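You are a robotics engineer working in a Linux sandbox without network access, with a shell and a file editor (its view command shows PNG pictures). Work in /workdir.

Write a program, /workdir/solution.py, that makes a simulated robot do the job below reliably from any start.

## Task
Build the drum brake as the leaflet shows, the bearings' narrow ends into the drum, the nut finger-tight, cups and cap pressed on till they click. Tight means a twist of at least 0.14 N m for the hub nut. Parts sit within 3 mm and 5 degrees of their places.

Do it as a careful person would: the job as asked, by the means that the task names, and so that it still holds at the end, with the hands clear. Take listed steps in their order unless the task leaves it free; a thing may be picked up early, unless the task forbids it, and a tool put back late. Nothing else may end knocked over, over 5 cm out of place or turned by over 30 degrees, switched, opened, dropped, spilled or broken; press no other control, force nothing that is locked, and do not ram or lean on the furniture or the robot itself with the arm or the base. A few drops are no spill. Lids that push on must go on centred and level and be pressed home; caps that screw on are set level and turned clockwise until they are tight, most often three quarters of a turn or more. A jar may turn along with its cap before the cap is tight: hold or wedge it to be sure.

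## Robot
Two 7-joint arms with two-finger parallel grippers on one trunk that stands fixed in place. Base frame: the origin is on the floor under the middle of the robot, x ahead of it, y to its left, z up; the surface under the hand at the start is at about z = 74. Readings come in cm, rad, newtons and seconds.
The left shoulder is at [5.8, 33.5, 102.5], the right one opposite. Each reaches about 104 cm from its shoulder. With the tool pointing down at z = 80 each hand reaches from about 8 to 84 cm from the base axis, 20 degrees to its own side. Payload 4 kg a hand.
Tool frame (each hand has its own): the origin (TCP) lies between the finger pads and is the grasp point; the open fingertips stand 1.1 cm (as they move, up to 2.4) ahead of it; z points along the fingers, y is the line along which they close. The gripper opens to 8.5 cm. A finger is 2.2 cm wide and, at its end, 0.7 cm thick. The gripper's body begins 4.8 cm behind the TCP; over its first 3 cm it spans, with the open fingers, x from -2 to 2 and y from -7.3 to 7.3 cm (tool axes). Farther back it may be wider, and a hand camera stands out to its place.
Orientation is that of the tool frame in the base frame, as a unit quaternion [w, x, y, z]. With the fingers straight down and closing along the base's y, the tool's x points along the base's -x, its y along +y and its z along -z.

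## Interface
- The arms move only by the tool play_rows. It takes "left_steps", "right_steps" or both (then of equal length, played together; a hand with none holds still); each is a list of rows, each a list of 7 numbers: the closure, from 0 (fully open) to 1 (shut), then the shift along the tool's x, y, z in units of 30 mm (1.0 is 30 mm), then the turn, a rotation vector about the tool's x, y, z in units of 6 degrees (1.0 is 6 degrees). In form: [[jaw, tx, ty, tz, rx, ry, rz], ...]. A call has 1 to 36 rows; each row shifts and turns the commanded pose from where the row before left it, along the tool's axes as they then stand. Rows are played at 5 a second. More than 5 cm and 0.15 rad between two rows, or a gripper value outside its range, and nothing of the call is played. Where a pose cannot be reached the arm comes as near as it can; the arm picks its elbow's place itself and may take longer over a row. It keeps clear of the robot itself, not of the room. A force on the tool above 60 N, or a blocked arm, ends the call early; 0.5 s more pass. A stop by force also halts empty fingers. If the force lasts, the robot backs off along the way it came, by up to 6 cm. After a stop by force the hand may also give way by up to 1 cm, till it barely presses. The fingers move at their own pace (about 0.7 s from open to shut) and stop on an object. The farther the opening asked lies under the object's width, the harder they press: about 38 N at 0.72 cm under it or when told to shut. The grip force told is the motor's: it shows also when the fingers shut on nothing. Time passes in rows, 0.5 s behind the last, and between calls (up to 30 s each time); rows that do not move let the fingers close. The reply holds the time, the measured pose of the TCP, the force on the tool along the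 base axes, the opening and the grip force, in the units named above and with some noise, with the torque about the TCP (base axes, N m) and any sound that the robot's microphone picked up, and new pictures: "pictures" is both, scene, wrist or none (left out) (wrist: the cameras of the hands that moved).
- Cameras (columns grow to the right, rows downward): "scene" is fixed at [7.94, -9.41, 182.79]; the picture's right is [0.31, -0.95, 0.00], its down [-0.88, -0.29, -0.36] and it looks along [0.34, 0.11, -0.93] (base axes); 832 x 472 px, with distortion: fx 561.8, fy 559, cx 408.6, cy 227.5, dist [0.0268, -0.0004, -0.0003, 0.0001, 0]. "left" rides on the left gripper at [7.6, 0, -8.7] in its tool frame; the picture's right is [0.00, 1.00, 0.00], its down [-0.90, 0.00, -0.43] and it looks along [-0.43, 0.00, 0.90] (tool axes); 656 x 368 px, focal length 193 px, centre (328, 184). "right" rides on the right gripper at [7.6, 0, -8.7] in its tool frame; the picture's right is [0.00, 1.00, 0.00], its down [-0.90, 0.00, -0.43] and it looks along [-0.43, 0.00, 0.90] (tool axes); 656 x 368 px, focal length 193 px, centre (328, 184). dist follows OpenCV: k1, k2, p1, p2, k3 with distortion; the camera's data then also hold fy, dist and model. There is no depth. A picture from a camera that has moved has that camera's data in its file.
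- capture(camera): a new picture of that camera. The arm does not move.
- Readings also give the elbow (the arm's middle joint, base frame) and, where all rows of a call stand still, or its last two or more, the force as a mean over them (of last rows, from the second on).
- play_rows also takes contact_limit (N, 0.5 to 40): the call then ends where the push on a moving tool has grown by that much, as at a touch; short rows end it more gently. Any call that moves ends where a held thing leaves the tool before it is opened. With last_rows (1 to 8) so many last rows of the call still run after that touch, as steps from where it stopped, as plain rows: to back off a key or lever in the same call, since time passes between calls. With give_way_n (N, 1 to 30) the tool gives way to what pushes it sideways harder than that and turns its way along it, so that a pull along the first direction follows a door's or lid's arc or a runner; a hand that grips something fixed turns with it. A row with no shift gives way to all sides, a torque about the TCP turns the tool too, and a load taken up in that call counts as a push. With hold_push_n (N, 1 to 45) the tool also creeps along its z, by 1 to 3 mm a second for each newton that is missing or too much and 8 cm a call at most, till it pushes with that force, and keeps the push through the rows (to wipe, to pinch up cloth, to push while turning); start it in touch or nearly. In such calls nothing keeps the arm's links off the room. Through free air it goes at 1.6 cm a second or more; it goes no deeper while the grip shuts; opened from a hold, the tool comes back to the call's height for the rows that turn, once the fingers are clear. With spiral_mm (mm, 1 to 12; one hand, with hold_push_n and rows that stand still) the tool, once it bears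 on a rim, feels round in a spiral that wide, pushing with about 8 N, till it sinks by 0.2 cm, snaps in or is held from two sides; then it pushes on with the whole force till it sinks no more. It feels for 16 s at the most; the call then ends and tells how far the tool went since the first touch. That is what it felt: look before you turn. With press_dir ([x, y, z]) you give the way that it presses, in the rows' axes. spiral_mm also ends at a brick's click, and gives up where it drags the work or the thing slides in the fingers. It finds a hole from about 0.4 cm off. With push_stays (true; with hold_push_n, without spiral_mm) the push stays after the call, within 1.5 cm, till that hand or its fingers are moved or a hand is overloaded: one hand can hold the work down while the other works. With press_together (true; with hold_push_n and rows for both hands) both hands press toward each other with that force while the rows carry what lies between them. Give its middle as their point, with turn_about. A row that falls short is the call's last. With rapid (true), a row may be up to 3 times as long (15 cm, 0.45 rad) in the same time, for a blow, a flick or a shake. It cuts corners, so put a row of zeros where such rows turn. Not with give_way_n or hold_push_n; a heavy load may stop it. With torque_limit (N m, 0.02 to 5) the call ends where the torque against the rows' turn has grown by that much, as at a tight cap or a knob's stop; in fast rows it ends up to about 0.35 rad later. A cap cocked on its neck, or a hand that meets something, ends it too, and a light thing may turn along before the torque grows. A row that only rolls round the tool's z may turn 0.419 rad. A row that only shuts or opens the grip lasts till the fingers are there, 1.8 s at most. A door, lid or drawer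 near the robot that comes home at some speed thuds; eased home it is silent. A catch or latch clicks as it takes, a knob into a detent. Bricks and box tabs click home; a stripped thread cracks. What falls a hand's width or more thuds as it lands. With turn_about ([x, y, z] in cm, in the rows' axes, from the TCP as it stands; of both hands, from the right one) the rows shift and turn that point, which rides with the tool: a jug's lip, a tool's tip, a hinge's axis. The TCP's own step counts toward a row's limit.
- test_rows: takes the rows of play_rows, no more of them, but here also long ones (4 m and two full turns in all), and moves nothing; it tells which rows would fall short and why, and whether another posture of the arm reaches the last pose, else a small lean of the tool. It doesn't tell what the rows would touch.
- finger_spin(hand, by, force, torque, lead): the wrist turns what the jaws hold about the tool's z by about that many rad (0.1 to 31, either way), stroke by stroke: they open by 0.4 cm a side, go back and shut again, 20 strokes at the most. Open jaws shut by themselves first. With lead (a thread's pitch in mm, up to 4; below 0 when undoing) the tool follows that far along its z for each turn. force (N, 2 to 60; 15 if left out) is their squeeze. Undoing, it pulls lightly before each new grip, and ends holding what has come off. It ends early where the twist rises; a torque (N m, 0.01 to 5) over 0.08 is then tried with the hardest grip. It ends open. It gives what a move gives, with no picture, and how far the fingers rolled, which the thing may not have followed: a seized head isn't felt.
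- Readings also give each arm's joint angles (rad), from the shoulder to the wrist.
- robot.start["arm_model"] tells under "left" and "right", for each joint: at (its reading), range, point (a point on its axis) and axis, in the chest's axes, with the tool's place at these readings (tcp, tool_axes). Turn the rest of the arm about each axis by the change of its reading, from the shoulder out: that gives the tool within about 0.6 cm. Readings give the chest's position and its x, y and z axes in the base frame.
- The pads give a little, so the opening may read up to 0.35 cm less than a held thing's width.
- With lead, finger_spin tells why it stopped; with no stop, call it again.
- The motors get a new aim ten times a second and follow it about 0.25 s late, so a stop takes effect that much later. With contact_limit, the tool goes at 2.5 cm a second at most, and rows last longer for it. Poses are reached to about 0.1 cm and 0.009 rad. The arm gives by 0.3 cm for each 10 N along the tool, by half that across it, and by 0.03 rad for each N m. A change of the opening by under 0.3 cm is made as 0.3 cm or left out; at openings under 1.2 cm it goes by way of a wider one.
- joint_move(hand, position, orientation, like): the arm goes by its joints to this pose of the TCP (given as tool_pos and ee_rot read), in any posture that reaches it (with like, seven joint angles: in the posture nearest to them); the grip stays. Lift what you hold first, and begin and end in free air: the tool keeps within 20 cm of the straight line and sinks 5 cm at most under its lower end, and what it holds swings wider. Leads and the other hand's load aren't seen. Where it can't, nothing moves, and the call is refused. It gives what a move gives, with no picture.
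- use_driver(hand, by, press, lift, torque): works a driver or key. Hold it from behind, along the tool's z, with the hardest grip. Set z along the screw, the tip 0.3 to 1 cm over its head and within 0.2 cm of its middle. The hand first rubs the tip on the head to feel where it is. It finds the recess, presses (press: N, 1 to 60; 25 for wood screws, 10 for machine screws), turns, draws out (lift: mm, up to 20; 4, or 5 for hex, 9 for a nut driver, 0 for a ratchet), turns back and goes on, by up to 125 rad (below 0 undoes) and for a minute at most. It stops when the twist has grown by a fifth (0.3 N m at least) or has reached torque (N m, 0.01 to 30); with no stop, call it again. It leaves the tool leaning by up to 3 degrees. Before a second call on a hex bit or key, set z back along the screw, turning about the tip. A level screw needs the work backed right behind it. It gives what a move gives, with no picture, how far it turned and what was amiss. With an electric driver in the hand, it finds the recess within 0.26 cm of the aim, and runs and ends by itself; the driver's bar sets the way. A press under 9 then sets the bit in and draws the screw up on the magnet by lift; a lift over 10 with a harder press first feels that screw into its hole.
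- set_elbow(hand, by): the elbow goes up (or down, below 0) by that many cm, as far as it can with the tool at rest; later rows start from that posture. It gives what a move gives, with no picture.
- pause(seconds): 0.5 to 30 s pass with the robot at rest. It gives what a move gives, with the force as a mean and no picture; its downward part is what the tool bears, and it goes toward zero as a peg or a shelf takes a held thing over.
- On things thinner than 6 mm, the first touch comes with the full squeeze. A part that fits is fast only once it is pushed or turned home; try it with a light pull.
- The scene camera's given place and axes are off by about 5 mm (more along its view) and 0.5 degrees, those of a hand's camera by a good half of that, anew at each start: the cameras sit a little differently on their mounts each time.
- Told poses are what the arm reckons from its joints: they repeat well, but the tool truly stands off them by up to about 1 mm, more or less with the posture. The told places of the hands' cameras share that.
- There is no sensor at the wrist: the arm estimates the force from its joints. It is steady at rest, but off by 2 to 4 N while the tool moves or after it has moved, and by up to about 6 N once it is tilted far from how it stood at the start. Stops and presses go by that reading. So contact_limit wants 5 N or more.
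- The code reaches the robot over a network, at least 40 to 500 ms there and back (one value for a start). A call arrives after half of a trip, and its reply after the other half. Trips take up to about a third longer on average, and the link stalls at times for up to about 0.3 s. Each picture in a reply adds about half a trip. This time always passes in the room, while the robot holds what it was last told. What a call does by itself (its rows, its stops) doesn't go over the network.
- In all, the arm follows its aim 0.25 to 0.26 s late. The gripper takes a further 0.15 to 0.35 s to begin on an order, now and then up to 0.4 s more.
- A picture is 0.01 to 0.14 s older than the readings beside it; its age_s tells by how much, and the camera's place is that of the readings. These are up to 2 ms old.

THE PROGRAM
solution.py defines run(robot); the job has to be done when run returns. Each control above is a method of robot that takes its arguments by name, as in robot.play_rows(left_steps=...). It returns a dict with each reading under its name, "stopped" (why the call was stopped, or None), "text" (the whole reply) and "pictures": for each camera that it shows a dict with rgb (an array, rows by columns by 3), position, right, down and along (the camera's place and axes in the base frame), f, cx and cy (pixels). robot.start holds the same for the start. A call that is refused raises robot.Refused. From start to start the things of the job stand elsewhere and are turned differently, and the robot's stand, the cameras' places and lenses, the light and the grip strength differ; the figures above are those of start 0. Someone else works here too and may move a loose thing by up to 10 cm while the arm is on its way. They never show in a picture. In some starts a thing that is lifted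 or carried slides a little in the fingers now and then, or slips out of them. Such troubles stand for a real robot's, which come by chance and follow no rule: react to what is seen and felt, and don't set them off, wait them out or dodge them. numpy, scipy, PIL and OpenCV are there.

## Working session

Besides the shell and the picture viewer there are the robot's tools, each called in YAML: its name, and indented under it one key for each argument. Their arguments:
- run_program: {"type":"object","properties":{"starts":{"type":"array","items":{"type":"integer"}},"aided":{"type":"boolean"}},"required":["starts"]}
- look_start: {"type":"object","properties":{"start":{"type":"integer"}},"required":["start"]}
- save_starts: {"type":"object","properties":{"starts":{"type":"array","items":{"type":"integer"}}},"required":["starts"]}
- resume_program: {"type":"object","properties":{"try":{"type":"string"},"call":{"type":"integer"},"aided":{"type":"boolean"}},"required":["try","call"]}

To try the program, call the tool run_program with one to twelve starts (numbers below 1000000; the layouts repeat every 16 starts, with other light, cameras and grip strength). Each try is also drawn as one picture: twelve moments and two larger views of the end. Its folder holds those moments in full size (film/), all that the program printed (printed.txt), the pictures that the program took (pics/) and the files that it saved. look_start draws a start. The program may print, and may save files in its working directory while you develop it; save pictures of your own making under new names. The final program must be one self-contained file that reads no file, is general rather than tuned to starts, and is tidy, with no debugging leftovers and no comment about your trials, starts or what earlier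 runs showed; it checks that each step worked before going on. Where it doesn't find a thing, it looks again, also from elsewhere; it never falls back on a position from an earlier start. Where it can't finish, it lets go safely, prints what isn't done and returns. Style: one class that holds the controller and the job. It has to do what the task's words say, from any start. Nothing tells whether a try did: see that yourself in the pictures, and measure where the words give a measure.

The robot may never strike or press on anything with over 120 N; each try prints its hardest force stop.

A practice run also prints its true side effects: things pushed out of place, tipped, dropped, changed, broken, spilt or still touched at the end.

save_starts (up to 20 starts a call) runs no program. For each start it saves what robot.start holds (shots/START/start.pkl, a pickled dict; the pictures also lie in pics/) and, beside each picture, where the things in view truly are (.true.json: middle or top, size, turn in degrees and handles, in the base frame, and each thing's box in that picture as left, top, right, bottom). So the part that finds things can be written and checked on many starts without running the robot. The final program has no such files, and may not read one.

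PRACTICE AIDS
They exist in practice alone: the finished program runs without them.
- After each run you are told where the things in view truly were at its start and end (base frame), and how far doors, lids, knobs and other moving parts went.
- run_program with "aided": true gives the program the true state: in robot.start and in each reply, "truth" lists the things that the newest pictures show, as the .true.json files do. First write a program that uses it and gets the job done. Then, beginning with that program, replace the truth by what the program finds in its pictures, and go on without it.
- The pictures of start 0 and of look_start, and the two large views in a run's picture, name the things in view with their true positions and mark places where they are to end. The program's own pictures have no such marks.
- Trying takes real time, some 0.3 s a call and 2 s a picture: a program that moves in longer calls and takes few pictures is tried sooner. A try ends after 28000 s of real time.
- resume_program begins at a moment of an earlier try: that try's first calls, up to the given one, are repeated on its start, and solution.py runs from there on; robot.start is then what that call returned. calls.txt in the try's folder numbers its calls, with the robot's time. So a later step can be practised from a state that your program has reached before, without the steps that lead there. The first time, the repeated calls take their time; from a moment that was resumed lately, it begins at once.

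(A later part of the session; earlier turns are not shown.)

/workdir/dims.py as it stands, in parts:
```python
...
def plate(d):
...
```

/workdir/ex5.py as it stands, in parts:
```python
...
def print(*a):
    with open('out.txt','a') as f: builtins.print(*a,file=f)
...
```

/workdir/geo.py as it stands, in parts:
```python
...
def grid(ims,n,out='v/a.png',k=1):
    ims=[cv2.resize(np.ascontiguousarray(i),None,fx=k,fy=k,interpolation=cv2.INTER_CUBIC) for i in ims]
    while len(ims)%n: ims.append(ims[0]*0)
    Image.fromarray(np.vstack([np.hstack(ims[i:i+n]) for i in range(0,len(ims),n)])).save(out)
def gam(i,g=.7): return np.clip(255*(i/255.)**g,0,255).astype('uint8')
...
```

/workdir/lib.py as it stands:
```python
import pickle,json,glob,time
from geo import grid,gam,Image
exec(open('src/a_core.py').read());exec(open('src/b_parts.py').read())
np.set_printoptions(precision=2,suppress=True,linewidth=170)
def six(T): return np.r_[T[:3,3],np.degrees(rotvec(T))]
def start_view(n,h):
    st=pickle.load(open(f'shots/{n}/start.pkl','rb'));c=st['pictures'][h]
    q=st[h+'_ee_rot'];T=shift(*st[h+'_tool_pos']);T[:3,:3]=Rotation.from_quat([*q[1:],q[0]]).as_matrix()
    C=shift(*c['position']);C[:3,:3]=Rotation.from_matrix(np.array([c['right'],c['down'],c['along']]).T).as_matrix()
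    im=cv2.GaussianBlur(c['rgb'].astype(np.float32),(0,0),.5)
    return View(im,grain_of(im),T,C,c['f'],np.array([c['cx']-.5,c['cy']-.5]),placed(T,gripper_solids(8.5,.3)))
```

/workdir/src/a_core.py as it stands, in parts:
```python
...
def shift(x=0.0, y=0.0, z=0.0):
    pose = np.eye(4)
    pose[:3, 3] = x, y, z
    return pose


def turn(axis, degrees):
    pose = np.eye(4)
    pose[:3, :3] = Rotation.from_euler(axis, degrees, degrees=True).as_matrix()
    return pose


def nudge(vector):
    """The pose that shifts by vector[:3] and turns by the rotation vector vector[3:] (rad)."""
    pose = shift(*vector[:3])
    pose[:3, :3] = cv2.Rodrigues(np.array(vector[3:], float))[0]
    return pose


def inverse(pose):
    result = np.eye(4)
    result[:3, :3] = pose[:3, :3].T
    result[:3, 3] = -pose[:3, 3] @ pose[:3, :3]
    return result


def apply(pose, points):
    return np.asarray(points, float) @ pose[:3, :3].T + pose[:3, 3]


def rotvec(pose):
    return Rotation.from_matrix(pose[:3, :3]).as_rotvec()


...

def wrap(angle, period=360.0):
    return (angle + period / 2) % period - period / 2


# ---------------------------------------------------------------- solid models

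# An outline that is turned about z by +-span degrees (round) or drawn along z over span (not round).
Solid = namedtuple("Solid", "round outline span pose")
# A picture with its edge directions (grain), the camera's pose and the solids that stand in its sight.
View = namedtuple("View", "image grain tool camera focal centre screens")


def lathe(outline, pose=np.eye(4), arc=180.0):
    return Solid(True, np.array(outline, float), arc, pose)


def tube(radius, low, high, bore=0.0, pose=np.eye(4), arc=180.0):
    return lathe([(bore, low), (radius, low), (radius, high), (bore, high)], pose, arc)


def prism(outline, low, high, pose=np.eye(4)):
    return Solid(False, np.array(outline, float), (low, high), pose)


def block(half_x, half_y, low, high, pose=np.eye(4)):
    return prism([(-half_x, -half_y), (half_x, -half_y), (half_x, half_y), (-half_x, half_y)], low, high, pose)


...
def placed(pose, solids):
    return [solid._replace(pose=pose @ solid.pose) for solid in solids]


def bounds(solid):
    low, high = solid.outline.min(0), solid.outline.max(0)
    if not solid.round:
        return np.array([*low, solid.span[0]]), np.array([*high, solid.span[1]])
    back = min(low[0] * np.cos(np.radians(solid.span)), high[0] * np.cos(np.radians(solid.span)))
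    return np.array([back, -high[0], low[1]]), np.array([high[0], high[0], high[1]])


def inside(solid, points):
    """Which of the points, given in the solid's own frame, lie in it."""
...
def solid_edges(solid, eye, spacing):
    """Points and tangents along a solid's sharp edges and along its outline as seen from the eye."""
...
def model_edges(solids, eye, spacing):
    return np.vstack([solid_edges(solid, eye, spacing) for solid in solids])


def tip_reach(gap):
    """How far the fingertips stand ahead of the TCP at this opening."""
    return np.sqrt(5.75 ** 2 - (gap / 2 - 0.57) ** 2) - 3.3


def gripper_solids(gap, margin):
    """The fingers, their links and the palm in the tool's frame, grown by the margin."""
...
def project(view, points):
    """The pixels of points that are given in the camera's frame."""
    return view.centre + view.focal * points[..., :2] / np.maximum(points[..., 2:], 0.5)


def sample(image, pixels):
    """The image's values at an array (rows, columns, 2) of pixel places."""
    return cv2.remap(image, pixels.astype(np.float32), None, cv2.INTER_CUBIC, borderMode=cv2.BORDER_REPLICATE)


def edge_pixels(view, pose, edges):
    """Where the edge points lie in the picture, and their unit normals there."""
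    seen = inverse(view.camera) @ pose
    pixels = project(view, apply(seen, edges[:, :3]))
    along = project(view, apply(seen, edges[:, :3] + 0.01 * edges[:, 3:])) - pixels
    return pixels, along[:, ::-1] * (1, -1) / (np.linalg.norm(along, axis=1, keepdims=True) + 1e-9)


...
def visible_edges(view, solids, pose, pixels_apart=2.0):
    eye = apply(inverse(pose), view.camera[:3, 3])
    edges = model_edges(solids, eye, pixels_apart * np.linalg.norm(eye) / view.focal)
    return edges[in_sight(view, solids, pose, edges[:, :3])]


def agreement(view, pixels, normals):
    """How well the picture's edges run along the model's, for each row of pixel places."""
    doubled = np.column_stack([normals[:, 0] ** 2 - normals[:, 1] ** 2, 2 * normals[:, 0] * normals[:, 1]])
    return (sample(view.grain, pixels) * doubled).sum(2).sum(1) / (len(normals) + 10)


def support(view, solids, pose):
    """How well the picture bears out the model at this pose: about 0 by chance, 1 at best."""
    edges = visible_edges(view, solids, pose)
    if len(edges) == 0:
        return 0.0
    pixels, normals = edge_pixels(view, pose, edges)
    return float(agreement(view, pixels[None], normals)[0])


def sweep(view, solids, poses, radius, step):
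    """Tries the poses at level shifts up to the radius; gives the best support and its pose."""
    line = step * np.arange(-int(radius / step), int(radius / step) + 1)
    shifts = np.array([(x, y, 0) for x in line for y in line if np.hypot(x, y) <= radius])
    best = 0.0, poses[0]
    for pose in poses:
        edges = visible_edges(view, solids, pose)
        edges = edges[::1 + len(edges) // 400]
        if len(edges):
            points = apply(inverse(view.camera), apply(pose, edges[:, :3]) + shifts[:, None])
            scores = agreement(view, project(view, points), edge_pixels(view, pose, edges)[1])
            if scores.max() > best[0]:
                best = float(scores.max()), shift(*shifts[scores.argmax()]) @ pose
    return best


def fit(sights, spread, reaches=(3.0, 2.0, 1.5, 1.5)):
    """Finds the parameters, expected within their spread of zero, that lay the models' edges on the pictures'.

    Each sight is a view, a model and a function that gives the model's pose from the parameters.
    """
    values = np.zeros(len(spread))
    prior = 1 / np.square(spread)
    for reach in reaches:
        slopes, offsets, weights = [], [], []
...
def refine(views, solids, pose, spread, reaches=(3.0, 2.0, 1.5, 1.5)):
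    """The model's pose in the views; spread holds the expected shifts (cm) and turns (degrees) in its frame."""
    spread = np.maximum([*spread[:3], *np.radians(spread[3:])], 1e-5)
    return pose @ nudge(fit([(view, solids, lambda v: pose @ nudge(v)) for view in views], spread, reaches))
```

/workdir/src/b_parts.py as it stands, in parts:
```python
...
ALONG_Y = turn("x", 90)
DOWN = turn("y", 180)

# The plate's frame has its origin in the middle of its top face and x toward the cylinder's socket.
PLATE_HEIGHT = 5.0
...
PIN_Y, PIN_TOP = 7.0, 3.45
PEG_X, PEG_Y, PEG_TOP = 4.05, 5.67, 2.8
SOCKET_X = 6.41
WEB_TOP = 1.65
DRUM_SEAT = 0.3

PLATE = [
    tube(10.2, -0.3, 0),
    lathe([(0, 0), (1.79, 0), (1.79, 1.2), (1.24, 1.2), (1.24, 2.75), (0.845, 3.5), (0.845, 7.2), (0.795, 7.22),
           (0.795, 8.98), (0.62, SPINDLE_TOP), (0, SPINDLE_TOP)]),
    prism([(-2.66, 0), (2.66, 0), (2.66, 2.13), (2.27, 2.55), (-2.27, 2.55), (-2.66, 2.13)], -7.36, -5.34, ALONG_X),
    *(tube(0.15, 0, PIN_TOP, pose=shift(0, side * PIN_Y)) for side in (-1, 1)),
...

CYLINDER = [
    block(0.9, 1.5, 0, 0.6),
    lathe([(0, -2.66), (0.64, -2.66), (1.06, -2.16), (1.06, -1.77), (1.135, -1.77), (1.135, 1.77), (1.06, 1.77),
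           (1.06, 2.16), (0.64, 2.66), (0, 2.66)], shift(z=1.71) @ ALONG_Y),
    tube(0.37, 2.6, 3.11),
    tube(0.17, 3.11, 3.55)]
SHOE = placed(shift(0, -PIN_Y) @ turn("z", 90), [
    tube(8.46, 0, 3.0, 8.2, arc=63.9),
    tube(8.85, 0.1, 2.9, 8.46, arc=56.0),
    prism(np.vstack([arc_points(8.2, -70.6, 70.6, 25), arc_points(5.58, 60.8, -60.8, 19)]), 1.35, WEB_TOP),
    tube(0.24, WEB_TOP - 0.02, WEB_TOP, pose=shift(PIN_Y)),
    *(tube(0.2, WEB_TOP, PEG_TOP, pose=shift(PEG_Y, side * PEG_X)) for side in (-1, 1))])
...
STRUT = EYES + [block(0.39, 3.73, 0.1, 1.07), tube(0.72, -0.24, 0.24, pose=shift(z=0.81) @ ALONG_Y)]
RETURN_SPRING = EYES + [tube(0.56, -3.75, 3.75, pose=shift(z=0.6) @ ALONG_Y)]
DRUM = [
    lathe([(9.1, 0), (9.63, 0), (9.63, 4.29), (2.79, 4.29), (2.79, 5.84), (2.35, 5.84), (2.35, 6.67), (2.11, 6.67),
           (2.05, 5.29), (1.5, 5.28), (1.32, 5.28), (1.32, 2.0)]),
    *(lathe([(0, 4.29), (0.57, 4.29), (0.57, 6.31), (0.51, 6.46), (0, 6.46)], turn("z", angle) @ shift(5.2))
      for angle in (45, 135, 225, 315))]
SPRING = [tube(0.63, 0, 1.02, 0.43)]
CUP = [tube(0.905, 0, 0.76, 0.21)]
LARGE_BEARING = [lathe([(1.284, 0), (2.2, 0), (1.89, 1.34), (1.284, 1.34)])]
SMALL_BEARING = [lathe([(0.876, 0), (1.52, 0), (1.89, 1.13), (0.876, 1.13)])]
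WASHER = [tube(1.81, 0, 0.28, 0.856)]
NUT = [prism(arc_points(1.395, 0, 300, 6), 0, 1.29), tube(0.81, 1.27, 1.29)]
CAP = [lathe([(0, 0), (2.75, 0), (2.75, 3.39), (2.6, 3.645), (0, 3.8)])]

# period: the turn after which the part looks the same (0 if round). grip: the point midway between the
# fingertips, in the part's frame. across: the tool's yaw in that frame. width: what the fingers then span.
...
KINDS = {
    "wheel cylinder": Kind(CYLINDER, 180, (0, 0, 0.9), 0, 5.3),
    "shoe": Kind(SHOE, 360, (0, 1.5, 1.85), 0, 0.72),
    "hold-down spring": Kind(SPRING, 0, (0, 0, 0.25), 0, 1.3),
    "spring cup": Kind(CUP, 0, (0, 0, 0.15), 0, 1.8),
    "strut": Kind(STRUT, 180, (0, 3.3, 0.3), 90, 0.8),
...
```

```bash
cd /workdir && cp ex5.py ex5_twohand.py
cat > t1.py <<'EOF'
from lib import *
for n in range(16):
    T=json.load(open(f'shots/{n}/pics/000_left.true.json'))['things']
    d=sorted((round(float(np.hypot(t['centre'][0]-54,t['centre'][1]-3)),1),t['name'],t['centre'][:2]) for t in T)
    print(n,d[:2],[x[0] for x in d if x[1]=='hub drum'])
def top(v,z=74.8,st=.25):
    X,Y=np.meshgrid(np.arange(15,85,st),np.arange(-60,60,st),indexing='ij')
    px=project(v,apply(inverse(v.camera),np.dstack([X,Y,0*X+z])))
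    return sample(v.image,px)
ims=[]
for n,h in((0,'right'),(7,'left'),(11,'right')):
    t=top(start_view(n,h));L=np.log(np.maximum(cv2.GaussianBlur(t,(0,0),.7),0)+8);f=np.dstack([L[...,0]-L[...,1],L[...,1]-L[...,2],L.mean(2)])
    m=np.median(f[50:220,60:420].reshape(-1,3),0);print(m)
    d=np.linalg.norm((f-m)/(.16,.25,.8),axis=2)
    ims+=[np.clip(t,0,255).astype('uint8'),np.dstack([np.clip(d*d*255,0,255).astype('uint8')]*3),np.dstack([np.clip(128+(f-m)[...,0]*400,0,255).astype('uint8')]*3)]
grid(ims,3,'v/a.png')
EOF
python3 t1.py
```

```text
0 [(12.1, 'spring cup', [43.0, -2.0]), (15.1, 'hold-down spring', [39.8, 8.1])] [24.3]
1 [(12.3, 'hold-down spring', [42.6, 7.7]), (15.5, 'spring cup', [39.0, 7.0])] [20.7]
2 [(12.9, 'spring cup', [41.1, 2.9]), (13.1, 'hold-down spring', [44.0, 11.4])] [20.0]
3 [(14.4, 'spring cup', [43.9, -7.3]), (17.9, 'hold-down spring', [36.1, 2.7])] [24.9]
4 [(14.2, 'hold-down spring', [41.0, 8.7]), (15.6, 'spring cup', [39.1, -1.6])] [20.0]
5 [(11.6, 'hold-down spring', [43.6, -2.2]), (16.2, 'spring cup', [38.1, 6.1])] [22.0]
6 [(13.1, 'spring cup', [41.1, 0.7]), (15.4, 'lined shoe', [57.4, 18.0])] [25.1]
7 [(12.1, 'spring cup', [47.8, -7.4]), (14.4, 'lined shoe', [56.8, 17.1])] [24.4]
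8 [(16.2, 'lined shoe', [56.4, 19.0]), (19.6, 'spring cup', [34.7, -0.2])] [23.0]
9 [(13.7, 'spring cup', [40.4, 1.1]), (15.8, 'hold-down spring', [38.9, 7.6])] [26.5]
10 [(13.0, 'spring cup', [41.1, 1.7]), (15.5, 'lined shoe', [57.1, 18.2])] [21.8]
11 [(12.3, 'spring cup', [42.0, 5.8]), (13.6, 'hold-down spring', [40.5, 1.1])] [25.8]
12 [(16.8, 'hold-down spring', [40.6, 13.1]), (17.7, 'hold-down spring', [46.5, 19.0])] [23.5]
13 [(12.9, 'hold-down spring', [41.5, 0.0]), (15.2, 'lined shoe', [52.4, 18.1])] [24.9]
14 [(14.2, 'lined shoe', [57.2, 16.8]), (16.3, 'hold-down spring', [46.5, 17.5])] [21.0]
15 [(13.1, 'spring cup', [42.1, -2.4]), (14.7, 'hold-down spring', [44.7, 14.4])] [22.4]
[0.22 0.23 4.67]
[0.27 0.26 4.57]
[0.21 0.22 4.88]
```

View /workdir/v/a.png

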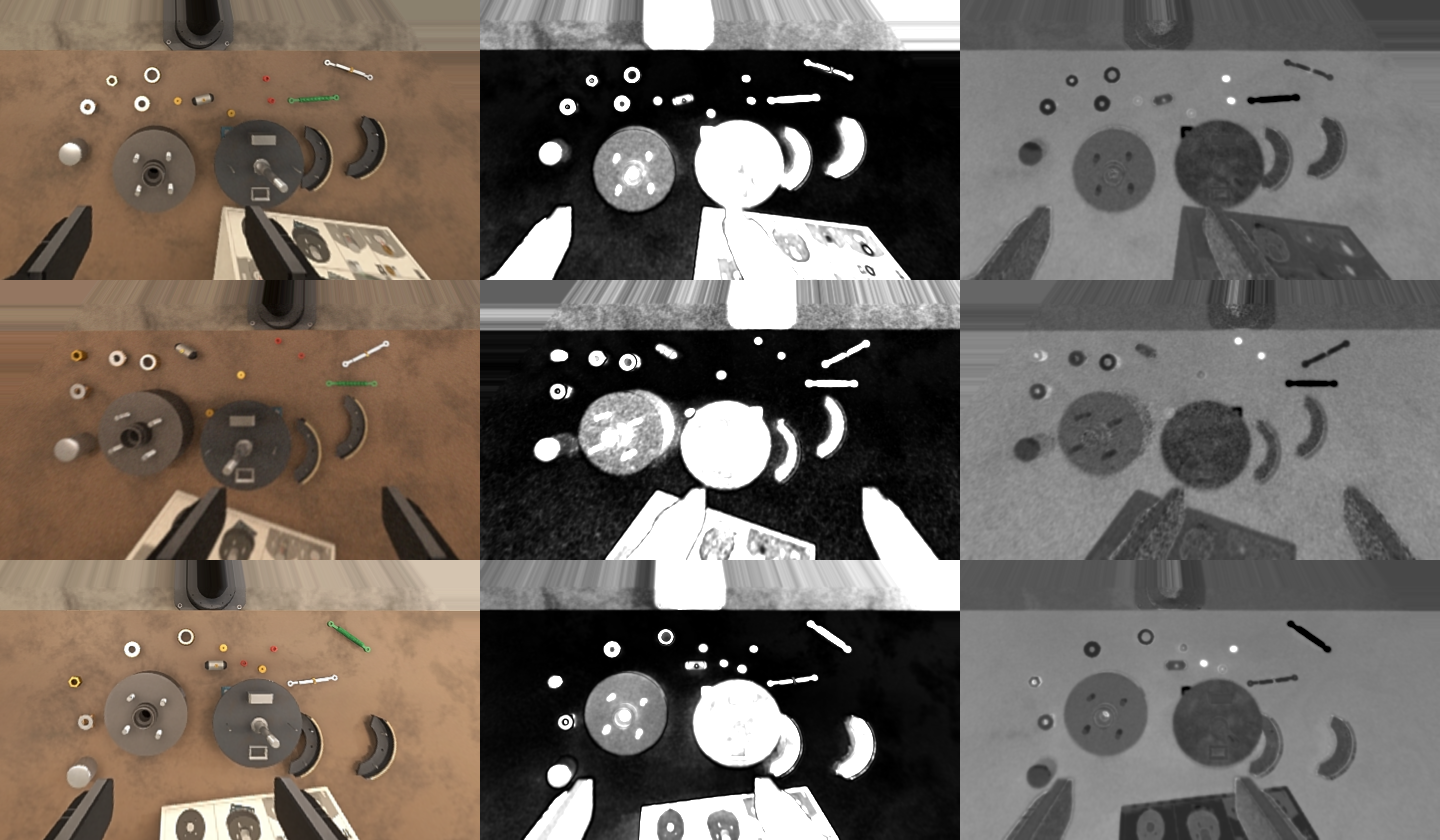

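```bash
cd /workdir && python3 - <<'EOF'
import re
s=open('src/a_core.py').read()
old=s[s.index("def agreement("):s.index("def fit(")]
new='''def agreement(view, pixels, normals):
    """How many of the model's edge points have an edge of the picture along them, for each row of pixel places."""
    doubled = np.column_stack([normals[:, 0] ** 2 - normals[:, 1] ** 2, 2 * normals[:, 0] * normals[:, 1]])
    return (sample(view.grain, pixels) * doubled).sum(2).sum(1)


def support(views, solids, pose):
    """How well the pictures bear out the model at this pose: about 0 by chance, 1 at best."""
    total, count = 0.0, 10
    for view in views:
        edges = visible_edges(view, solids, pose)
        if len(edges):
            pixels, normals = edge_pixels(view, pose, edges)
            total += float(agreement(view, pixels[None], normals)[0])
            count += len(edges)
    return total / count


def sweep(view, solids, poses, radius, step):
    """Tries the poses at level shifts up to the radius; gives the best support and its pose."""
    line = step * np.arange(-int(radius / step), int(radius / step) + 1)
    x, y = np.meshgrid(line, line)
    shifts = np.dstack([x, y, 0 * x])[np.hypot(x, y) <= radius]
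    best = 0.0, poses[0]
    for pose in poses:
        edges = visible_edges(view, solids, pose)
        edges = edges[::1 + len(edges) // 400]
        if len(edges):
            seen = inverse(view.camera)
            points = apply(seen @ pose, edges[:, :3]) + (shifts @ seen[:3, :3].T)[:, None]
            scores = agreement(view, project(view, points), edge_pixels(view, pose, edges)[1]) / (len(edges) + 10)
            if scores.max() > best[0]:
                best = float(scores.max()), shift(*shifts[scores.argmax()]) @ pose
    return best


'''
s=s.replace(old,new)
s+='''

# ---------------------------------------------------------------- searching the table

CELL = 0.25
AREA = np.dstack(np.meshgrid(np.arange(20, 85, CELL), np.arange(-62, 62, CELL), indexing="ij"))


def top_view(view, image, height, area=AREA):
    """The image's values over a level area, and which of its cells the camera has in its field."""
    points = apply(inverse(view.camera), np.dstack([area, np.full(area.shape[:2], height)]))
    pixels = project(view, points)
    shown = (points[..., 2] > 2) & np.all((pixels > 0) & (pixels < np.array(image.shape[1::-1]) - 1), 2)
    return sample(image, pixels), shown


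def strangeness(view, table):
    """For each pixel, 0 where it has the colour of the table top and up to 1 where it has another."""
    red, green, blue = np.log(cv2.split(cv2.GaussianBlur(view.image, (0, 0), 0.7) + 8))
    tone = np.dstack([(red - green) / 0.12, (green - blue) / 0.2, (red + green + blue) / 2.0])
    tones, shown = top_view(view, tone, table)
    tones = tones[shown]
    redder = tones[tones[:, 0] > np.median(tones[:, 0])]
    return np.clip(2 * np.linalg.norm(tone - np.median(redder, 0), axis=2) - 0.9, 0, 1).astype(np.float32)


def relief(solids):
    """The model's height over each cell round its origin; 0 beside it."""
    corners = model_edges(solids, np.array([0, 0, 100.0]), 0.5)[:, :3]
    cells = int((np.hypot(corners[:, 0], corners[:, 1]).max() + 1.5) / CELL)
    line = CELL * np.arange(-cells, cells + 1)
    points = np.stack(np.meshgrid(line, line, np.arange(0.1, corners[:, 2].max(), 0.2), indexing="ij"), -1)
    filled = np.any([inside(solid, apply(inverse(solid.pose), points)) for solid in solids], 0)
    return (filled * points[..., 2]).max(2)


def turns_of(period, step):
    return np.arange(0, period, step) if period else [0.0]


def likely_places(views, masks, solids, period, table, count):
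    """The poses at which the model's outline best matches a patch that covers the table top."""
    heights = relief(solids)
    cover = np.ones(AREA.shape[:2], np.float32)
    for view, mask in zip(views, masks):
        values, shown = top_view(view, mask, table + np.median(heights[heights > 0]))
        cover[shown] = np.minimum(cover, values)[shown]
    body = heights > 0
    away = CELL * ndimage.distance_transform_edt(~ndimage.binary_fill_holes(body))
    ring = (away > 0.3) & (away < 1.1)
    template = (body / body.sum() - ring / ring.sum()).astype(np.float32)
    yaws = turns_of(period, 5)
    matches = np.array([cv2.filter2D(cover, -1, ndimage.rotate(template, yaw, reshape=False, order=1)) for yaw in yaws])
    best = matches.max(0)
    peaks = np.argwhere((best == ndimage.maximum_filter(best, 13)) & (best > 0.2))
    peaks = sorted(map(tuple, peaks), key=lambda cell: -best[cell])[:count]
    return [shift(*AREA[cell], table) @ turn("z", yaws[matches[(slice(None), *cell)].argmax()]) for cell in peaks]


def settle(views, solids, period, pose, radius, swing):
    """The support and the pose of a model that lies level within the radius and the swing of this pose."""
    views = sorted(views, key=lambda view: -len(visible_edges(view, solids, pose, 4.0)))[:3]
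    size = max(np.abs(apply(solid.pose, bounds(solid))[:, :2]).max() for solid in solids)
    pixel = np.linalg.norm(views[0].camera[:3, 3] - pose[:3, 3]) / views[0].focal
    step = np.degrees(1.5 * pixel / size)
    steps = int(min(swing, period / 2) / step + 0.5)
    poses = [pose @ turn("z", step * k) for k in range(-steps, steps + 1)]
    pose = sweep(views[0], solids, poses, radius, 0.8 * pixel)[1]
    pose = refine(views, solids, pose, (0.2, 0.2, 0.01, 0, 0, 2 if period else 0), (2.5, 1.5, 1.5))
    return support(views, solids, pose), pose
'''
open('src/a_core.py','w').write(s)
EOF
cat >> lib.py <<'EOF'
TN={'wheel cylinder':'wheel cylinder','shoe':'lined shoe','hold-down spring':'hold-down spring','spring cup':'spring cup','strut':'adjuster strut','return spring':'return spring','large bearing':'large bearing','drum':'hub drum','small bearing':'small bearing','washer':'thrust washer','nut':'hub nut','cap':'grease cap'}
def tpose(t):
    sh=t['name']=='lined shoe'
    return shift(*t['centre'][:2],t['foot_top_z'][0])@turn('z',t['yaw']+(-90 if sh else 90))@shift(0,1.21*sh)
EOF
cat > t1.py <<'EOF'
from lib import *
import sys
for n in map(int,sys.argv[1:]):
    T=json.load(open(f'shots/{n}/pics/000_left.true.json'))['things'];t0=time.time();V=[]
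    for h in('left','right'):
        v=start_view(n,h);s,P=sweep(v,PLATE,[shift(54,3,79)],1.5,.1);P=refine([v],PLATE,P,(.3,.3,.5,0,0,1));V.append(v._replace(camera=shift(54,3,79)@inverse(P)@v.camera))
    M=[strangeness(v,74) for v in V];print('start',n)
    for name,k in KINDS.items():
        S=k.solids if name!='washer' else placed(shift(z=1.2),k.solids);o=[]
        for P in likely_places(V,M,S,k.period,74,6):
            s,Q=max((settle([v],S,k.period,P,1.0,45 if name in('drum','nut') else 10) for v in V),key=lambda a:a[0])
            t=min(T,key=lambda t:np.linalg.norm(tpose(t)[:2,3]-Q[:2,3])+(t['name']=='washer rest'));d=np.linalg.norm(tpose(t)[:2,3]-Q[:2,3])
            o.append(f"{'*' if t['name']==TN[name] and d<1 else t['name'][:7] if d<3 else '-'} {s:.2f}")
        print('  ',name.ljust(17),' | '.join(o))
    print(time.time()-t0)
EOF
python3 t1.py 0 7 11
```

```text
start 0
   wheel cylinder    * 0.53 | return  0.22 | - 0.13 | return  0.15 | - 0.15 | grease  0.25
   shoe              * 0.69 | * 0.70 | - 0.18 | - 0.37 | - 0.39 | - 0.25
   hold-down spring  * 0.60 | * 0.57 | - 0.73 | - 0.60 | - 0.59 | spring  0.68
   spring cup        * 0.68 | hold-do 0.44 | hold-do 0.36 | * 0.66 | - 0.43 | - 0.30
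   strut             * 0.72 | return  0.54 | - 0.25 | - 0.18 | - 0.19 | - 0.18
   return spring     * 0.66 | adjuste 0.64 | - 0.16 | - 0.18 | - 0.25 | - 0.19
   large bearing     * 0.81 | small b 0.74 | thrust  0.56 | grease  0.28 | - 0.33 | - 0.22
   drum              * 0.72 | - 0.20 | - 0.17 | - 0.07 | - 0.07 | - 0.06
   small bearing     * 0.80 | large b 0.60 | thrust  0.74 | - 0.30 | grease  0.24 | - 0.24
   washer            small b 0.84 | large b 0.67 | * 0.83 | - 0.24 | - 0.31 | grease  0.32
   nut               * 0.72 | spring  0.53 | spring  0.58 | wheel c 0.46 | wheel c 0.42 | - 0.31
   cap               * 0.75 | - 0.22 | - 0.17 | - 0.24 | - 0.28 | lined s 0.06
5.68067741394043
start 7
   wheel cylinder    * 0.51 | return  0.20 | - 0.21 | return  0.16 | small b 0.31 | - 0.14
   shoe              * 0.64 | * 0.58 | - 0.27 | - 0.13 | - 0.28 | - 0.20
   hold-down spring  * 0.62 | * 0.62 | - 0.52 | - 0.53 | - 0.57 | - 0.40
   spring cup        hold-do 0.44 | * 0.65 | hold-do 0.45 | - 0.53 | - 0.47 | - 0.49
   strut             * 0.70 | return  0.53 | - 0.27 | - 0.21 | - 0.27 | - 0.09
   return spring     adjuste 0.63 | * 0.59 | - 0.20 | - 0.28 | - 0.30 | - 0.24
   large bearing     small b 0.70 | * 0.86 | thrust  0.60 | - 0.32 | - 0.25 | grease  0.27
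   drum              * 0.64 | - 0.20 | - 0.14 | - 0.17 | - 0.08 | - 0.15
   small bearing     * 0.79 | large b 0.68 | thrust  0.77 | hub nut 0.44 | - 0.29 | - 0.30
   washer            large b 0.74 | small b 0.83 | * 0.83 | hub nut 0.48 | - 0.29 | - 0.33
   nut               spring  0.60 | * 0.70 | wheel c 0.41 | wheel c 0.44 | - 0.28 | - 0.34
   cap               * 0.75 | - 0.18 | - 0.18 | - 0.19 | - 0.20 | lined s 0.13
6.060662031173706
start 11
   wheel cylinder    * 0.59 | - 0.15 | small b 0.31 | - 0.12 | grease  0.25 | - 0.20
   shoe              * 0.65 | * 0.64 | - 0.36 | - 0.33 | - 0.34 | - 0.21
   hold-down spring  * 0.53 | - 0.51 | * 0.53 | - 0.45 | - 0.58 | - 0.55
   spring cup        * 0.70 | hold-do 0.55 | * 0.62 | hold-do 0.44 | - 0.29 | - 0.31
   strut             * 0.60 | return  0.52 | - 0.18 | - 0.23 | - 0.14 | - 0.22
   return spring     * 0.69 | adjuste 0.58 | - 0.18 | - 0.27 | - 0.30 | - 0.26
   large bearing     small b 0.68 | * 0.80 | - 0.28 | thrust  0.52 | - 0.32 | - 0.41
   drum              * 0.76 | - 0.24 | - 0.22 | - 0.08 | - 0.07 | - 0.28
   small bearing     * 0.74 | large b 0.67 | thrust  0.69 | hub nut 0.51 | - 0.35 | - 0.27
   washer            small b 0.83 | * 0.77 | large b 0.69 | hub nut 0.64 | - 0.28 | - 0.39
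   nut               spring  0.62 | * 0.72 | spring  0.61 | wheel c 0.43 | - 0.28 | hold-do 0.44
   cap               * 0.70 | - 0.21 | - 0.26 | - 0.37 | lined s 0.15 | - 0.17
5.35709547996521
```

```bash
cd /workdir && python3 - <<'EOF'
s=open('src/a_core.py').read()
s=s[:s.index("# ---------------------------------------------------------------- searching the table")]
s=s.replace('''def wrap(angle, period=360.0):
    return (angle + period / 2) % period - period / 2
''','''def wrap(angle, period=360.0):
    return (angle + period / 2) % period - period / 2


def distance(first, second):
    return np.linalg.norm(first[:3, 3] - second[:3, 3])


def upright(x, y, z, yaw):
    """The pose of a tool that points down. At yaw 0 its camera is on the robot's side."""
    return shift(x, y, z) @ turn("z", yaw) @ turn("y", 180)


def route(start, *legs):
    """The poses, one for each row, along legs that are each a goal and the longest step toward it."""
    poses = []
    for goal, step in legs:
        way, spin = goal[:3, 3] - start[:3, 3], rotvec(inverse(start) @ goal)
        count = 1 + int(max(np.linalg.norm(way) / step, np.linalg.norm(spin) / min(0.14, 0.06 * step)))
        poses += [shift(*way * share) @ start @ nudge([0, 0, 0, *spin * share])
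                  for share in np.arange(1, count + 1) / count]
        start = goal
    return poses
''')
s+='''def settle(views, solids, period, pose, radius, swing):
    """The support and the pose of a model that lies level within the radius and the swing of this pose."""
    views = sorted(views, key=lambda view: -len(visible_edges(view, solids, pose)))[:3]
    size = max(np.abs(apply(solid.pose, bounds(solid))[:, :2]).max() for solid in solids)
    pixel = distance(views[0].camera, pose) / views[0].focal
    step = np.degrees(1.5 * pixel / size)
    steps = int(min(swing, period / 2) / step + 0.5)
    poses = [pose @ turn("z", step * k) for k in range(-steps, steps + 1)]
    pose = sweep(views[0], solids, poses, radius, pixel)[1]
    pose = refine(views, solids, pose, (0.2, 0.2, 0.01, 0, 0, 2 if period else 0), (2.5, 1.5, 1.5))
    return support(views, solids, pose), pose


# ---------------------------------------------------------------- searching the table

CELL = 0.25
AREA = np.dstack(np.meshgrid(np.arange(20, 85, CELL), np.arange(-62, 62, CELL), indexing="ij"))


def top_view(view, image, height):
    """The image's values over the area at this height; not a number where it is out of the picture."""
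    points = apply(inverse(view.camera), np.dstack([AREA, np.full(AREA.shape[:2], height)]))
    return cv2.remap(image, project(view, points).astype(np.float32), None, cv2.INTER_LINEAR,
                     borderValue=(np.nan,) * 3)


def colour_masks(view, table):
    """For each colour, how surely each pixel shows it rather than the table top; not a number behind a screen."""
    red, green, blue = np.log(cv2.split(view.image + 8))
    tone = cv2.GaussianBlur(np.dstack([red - green, green - blue, (red + green + blue) / 3]), (0, 0), 0.7)
    for solid in view.screens:
        corners = apply(inverse(view.camera), solid_edges(solid, view.camera[:3, 3], 0.5)[:, :3])
        cv2.fillConvexPoly(tone, cv2.convexHull(project(view, corners).astype(np.int32)), (np.nan,) * 3)
    tones = top_view(view, tone, table)
    tone -= np.median(tones[tones[..., 0] >= np.nanmedian(tones[..., 0])], 0)
    red, green = np.clip(5 * tone[..., 0] - 1, 0, 1), np.clip(-5 * tone[..., 0] - 1.5, 0, 1)
    strange = np.clip(2 * np.linalg.norm(tone / np.float32([0.12, 0.2, 0.67]), axis=2) - 0.9, 0, 1)
    return {"red": red, "green": green, "metal": strange * (1 - red) * (1 - green)}


def relief(solids):
    """The model's height over each cell round its origin; 0 beside it."""
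    corners = model_edges(solids, np.array([0, 0, 100.0]), 0.5)[:, :3]
    cells = int((np.hypot(corners[:, 0], corners[:, 1]).max() + 1.5) / CELL)
    line = CELL * np.arange(-cells, cells + 1)
    points = np.stack(np.meshgrid(line, line, np.arange(0.1, corners[:, 2].max(), 0.2), indexing="ij"), -1)
    filled = np.any([inside(solid, apply(inverse(solid.pose), points)) for solid in solids], 0)
    return (filled * points[..., 2]).max(2)


def likely_places(views, masks, solids, period, table):
    """The few poses at which the model's outline best matches a patch of the masks, and how well (0 to 1)."""
    heights = relief(solids)
    body = heights > 0
    level = table + np.median(heights[body])
    cover = np.nan_to_num(np.fmin.reduce([top_view(view, mask, level) for view, mask in zip(views, masks)]))
    away = CELL * ndimage.distance_transform_edt(~ndimage.binary_fill_holes(body))
    ring = (away > 0.3) & (away < 1.1)
    template = (body / body.sum() - ring / ring.sum()).astype(np.float32)
    yaws = np.arange(0, max(period, 1), 5)
    matches = np.dstack([cv2.filter2D(cover, -1, ndimage.rotate(template, yaw, reshape=False, order=1))
                         for yaw in yaws])
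    best = matches.max(2)
    peaks = np.argwhere((best == ndimage.maximum_filter(best, 13)) & (best > 0.25))
    peaks = sorted(map(tuple, peaks), key=lambda cell: -best[cell])[:6]
    return [(best[cell], shift(*AREA[cell], table) @ turn("z", yaws[matches[cell].argmax()])) for cell in peaks]
'''
open('src/a_core.py','w').write(s)
s=open('src/b_parts.py').read()
s=s.replace('DOWN = turn("y", 180)\n','')
s=s[:s.index("# period: the turn after")]
s=s.replace("CYLINDER = [","STAND = [block(7.5, 7.5, -PLATE_HEIGHT, 1.2 - PLATE_HEIGHT)]\n\nCYLINDER = [")
s=s.replace("NUT = [","WASHER_REST = [block(1.5, 1.6, -REST_HEIGHT, 0)]\nNUT = [").replace("DRUM_SEAT = 0.3\n","REST_HEIGHT = 1.2\n")
s+='''# period: the turn after which the part looks the same (0 if round). width: what the fingers span on it.
Kind = namedtuple("Kind", "solids period colour width")
KINDS = {
    "wheel cylinder": Kind(CYLINDER, 180, "metal", 5.3),
    "shoe": Kind(SHOE, 360, "metal", 0.75),
    "hold-down spring": Kind(SPRING, 0, "red", 1.35),
    "spring cup": Kind(CUP, 0, "metal", 1.75),
    "strut": Kind(STRUT, 180, "metal", 0.85),
    "return spring": Kind(RETURN_SPRING, 180, "green", 1.2),
    "large bearing": Kind(LARGE_BEARING, 0, "metal", 4.5),
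    "drum": Kind(DRUM, 90, "metal", 1.12),
    "small bearing": Kind(SMALL_BEARING, 0, "metal", 3.9),
    "washer": Kind(WASHER, 0, "metal", 3.5),
    "nut": Kind(NUT, 60, "metal", 2.4),
    "cap": Kind(CAP, 0, "metal", 5.45),
}

# A part that lies loose, with its pose in the base frame.
Part = namedtuple("Part", "name pose")

# seat: the part's place on the plate. entry: how far over its seat it first meets what guides it there.
# drop: how far over its seat it is let go. tips and yaw: where the left hand holds it, in the seat's frame;
# the right hand's hold is the mirror image.
Step = namedtuple("Step", "name seat entry drop tips yaw")
STEPS = [
    Step("wheel cylinder", shift(SOCKET_X), 0.5, 0, (0, 0, 0.9), 180),
    *(Step("shoe", turn("z", yaw) @ shift(0, PIN_Y), 2.1, 0, (0, 1.5, 1.85), 0) for yaw in (0, 180)),
    *(Step("hold-down spring", shift(0, side * PIN_Y, WEB_TOP), 1.8, 0.1, (0, -0.5 * side, 0.2), 90)
      for side in (1, -1)),
    *(Step("spring cup", shift(0, side * PIN_Y, 2.7), 0.75, 0.3, (0, 0, 0.12), 90) for side in (1, -1)),
    Step("strut", shift(PEG_X, 0, WEB_TOP - 0.1), 1.1, 0.1, (0, 3.3, 0.25), 90),
    Step("return spring", shift(-PEG_X, 0, WEB_TOP - 0.1), 1.1, 0.45, (0, 3.6, 0.25), 90),
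    Step("large bearing", shift(z=1.2), 8.0, 0, (0, 0, 0.08), 0),
    Step("drum", shift(z=0.3), 8.9, 0, None, None),
    Step("small bearing", shift(z=5.6), 3.6, 1.0, (0, 0, 0.5), 0),
    Step("washer", shift(z=6.9), 2.3, 0.4, (0, 0, -0.15), 0),
    Step("nut", shift(z=7.2), 2.0, 0.9, (0, 0, 0.3), 0),
    Step("cap", shift(z=6.15), 3.05, 0, (0, 0, 1.6), 90),
]

# The hands' holds on two opposite studs of the drum, which is too heavy for one. The left leans out of the way.
DRUM_GRASPS = {
    "right": turn("z", -45) @ upright(5.2, 0, 4.45, 180) @ shift(z=-tip_reach(1.12)),
    "left": turn("z", 135) @ upright(5.0, 0, 4.9, 0) @ turn("y", 25) @ shift(z=-tip_reach(1.12)),
}

# The parts that are pressed home from above: the opening of the fingers and the height of the part's top.
PRESSES = {"spring cup": (0.5, 0.8), "large bearing": (2.8, 1.45), "small bearing": (1.85, 1.25), "cap": (1.0, 3.8)}
CLICKING = ("spring cup", "cap")


def pad_solids(gap):
    """The two finger pads in the tool's frame."""
    tip = tip_reach(gap)
    outline = [(-1.1, tip - 3.75), (1.1, tip - 3.75), (1.1, tip - 0.2), (0.9, tip), (-0.9, tip), (-1.1, tip - 0.2)]
    return [prism(outline, gap / 2, gap / 2 + 0.72, turn("z", angle) @ ALONG_Y) for angle in (0, 180)]


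def crowding(tool, gap, points):
    """How near the points come to the gripper and its camera: 0 if they are well clear, over 100 if they touch."""
    points = apply(inverse(tool), points)
    points = points[np.linalg.norm(points, axis=1) < 16]
    cost = 0
    for margin, weight in ((0.9, 1), (0.5, 3), (0.25, 10), (0.05, 100)):
        solids = gripper_solids(gap, margin) + [block(3.5 + margin, 4.5 + margin, -13, -6.5 + margin, shift(6.5))]
        if not any(inside(solid, apply(inverse(solid.pose), points)).any() for solid in solids):
            break
        cost += weight
    return cost
'''
open('src/b_parts.py','w').write(s)
EOF
python3 - <<'EOF'
import os
os.chdir('/workdir')
exec(open('lib.py').read())
print(DRUM_GRASPS['left'],turn('z',135)@shift(5.0,0,5.0)@turn('y',180)@turn('y',30)@shift(z=-tip_reach(1.2)))
print(apply(DRUM_GRASPS['left'],[7.6,0,-8.7]),apply(DRUM_GRASPS['right'],[7.6,0,-8.7]))
F=sorted(glob.glob('runs/012_start0/pics/*.png'));print([f[-13:] for f in F][:40])
F=[f for f in F if int(f.split('/')[-1][:3]) in (31,32,33,34)]
grid([gam(np.array(Image.open(f).convert('RGB'))) for f in F[-4:]],2)
EOF
```

```text
[[ 0.64 -0.71  0.3  -4.27]
 [-0.64 -0.71 -0.3   4.27]
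 [ 0.42  0.   -0.91  7.12]
 [ 0.    0.    0.    1.  ]] [[ 0.61 -0.71  0.35 -4.4 ]
 [-0.61 -0.71 -0.35  4.4 ]
 [ 0.5   0.   -0.87  7.12]
 [ 0.    0.    0.    1.  ]]
[-2.    2.   18.22] [ 9.05 -9.05 15.6 ]
['/000_left.png', '000_right.png', '000_scene.png', '004_right.png', '006_right.png', '027_right.png', '032_right.png', '/035_left.png', '/041_left.png', '041_right.png', '/042_left.png', '042_right.png', '/044_left.png', '044_right.png', '/045_left.png', '045_right.png', '/047_left.png', '047_right.png', '/048_left.png', '048_right.png', '/050_left.png', '050_right.png', '/051_left.png', '051_right.png', '/053_left.png', '053_right.png', '066_right.png', '073_right.png', '078_right.png', '085_right.png', '090_right.png', '097_right.png', '101_right.png', '109_right.png', '113_right.png', '120_right.png']
```

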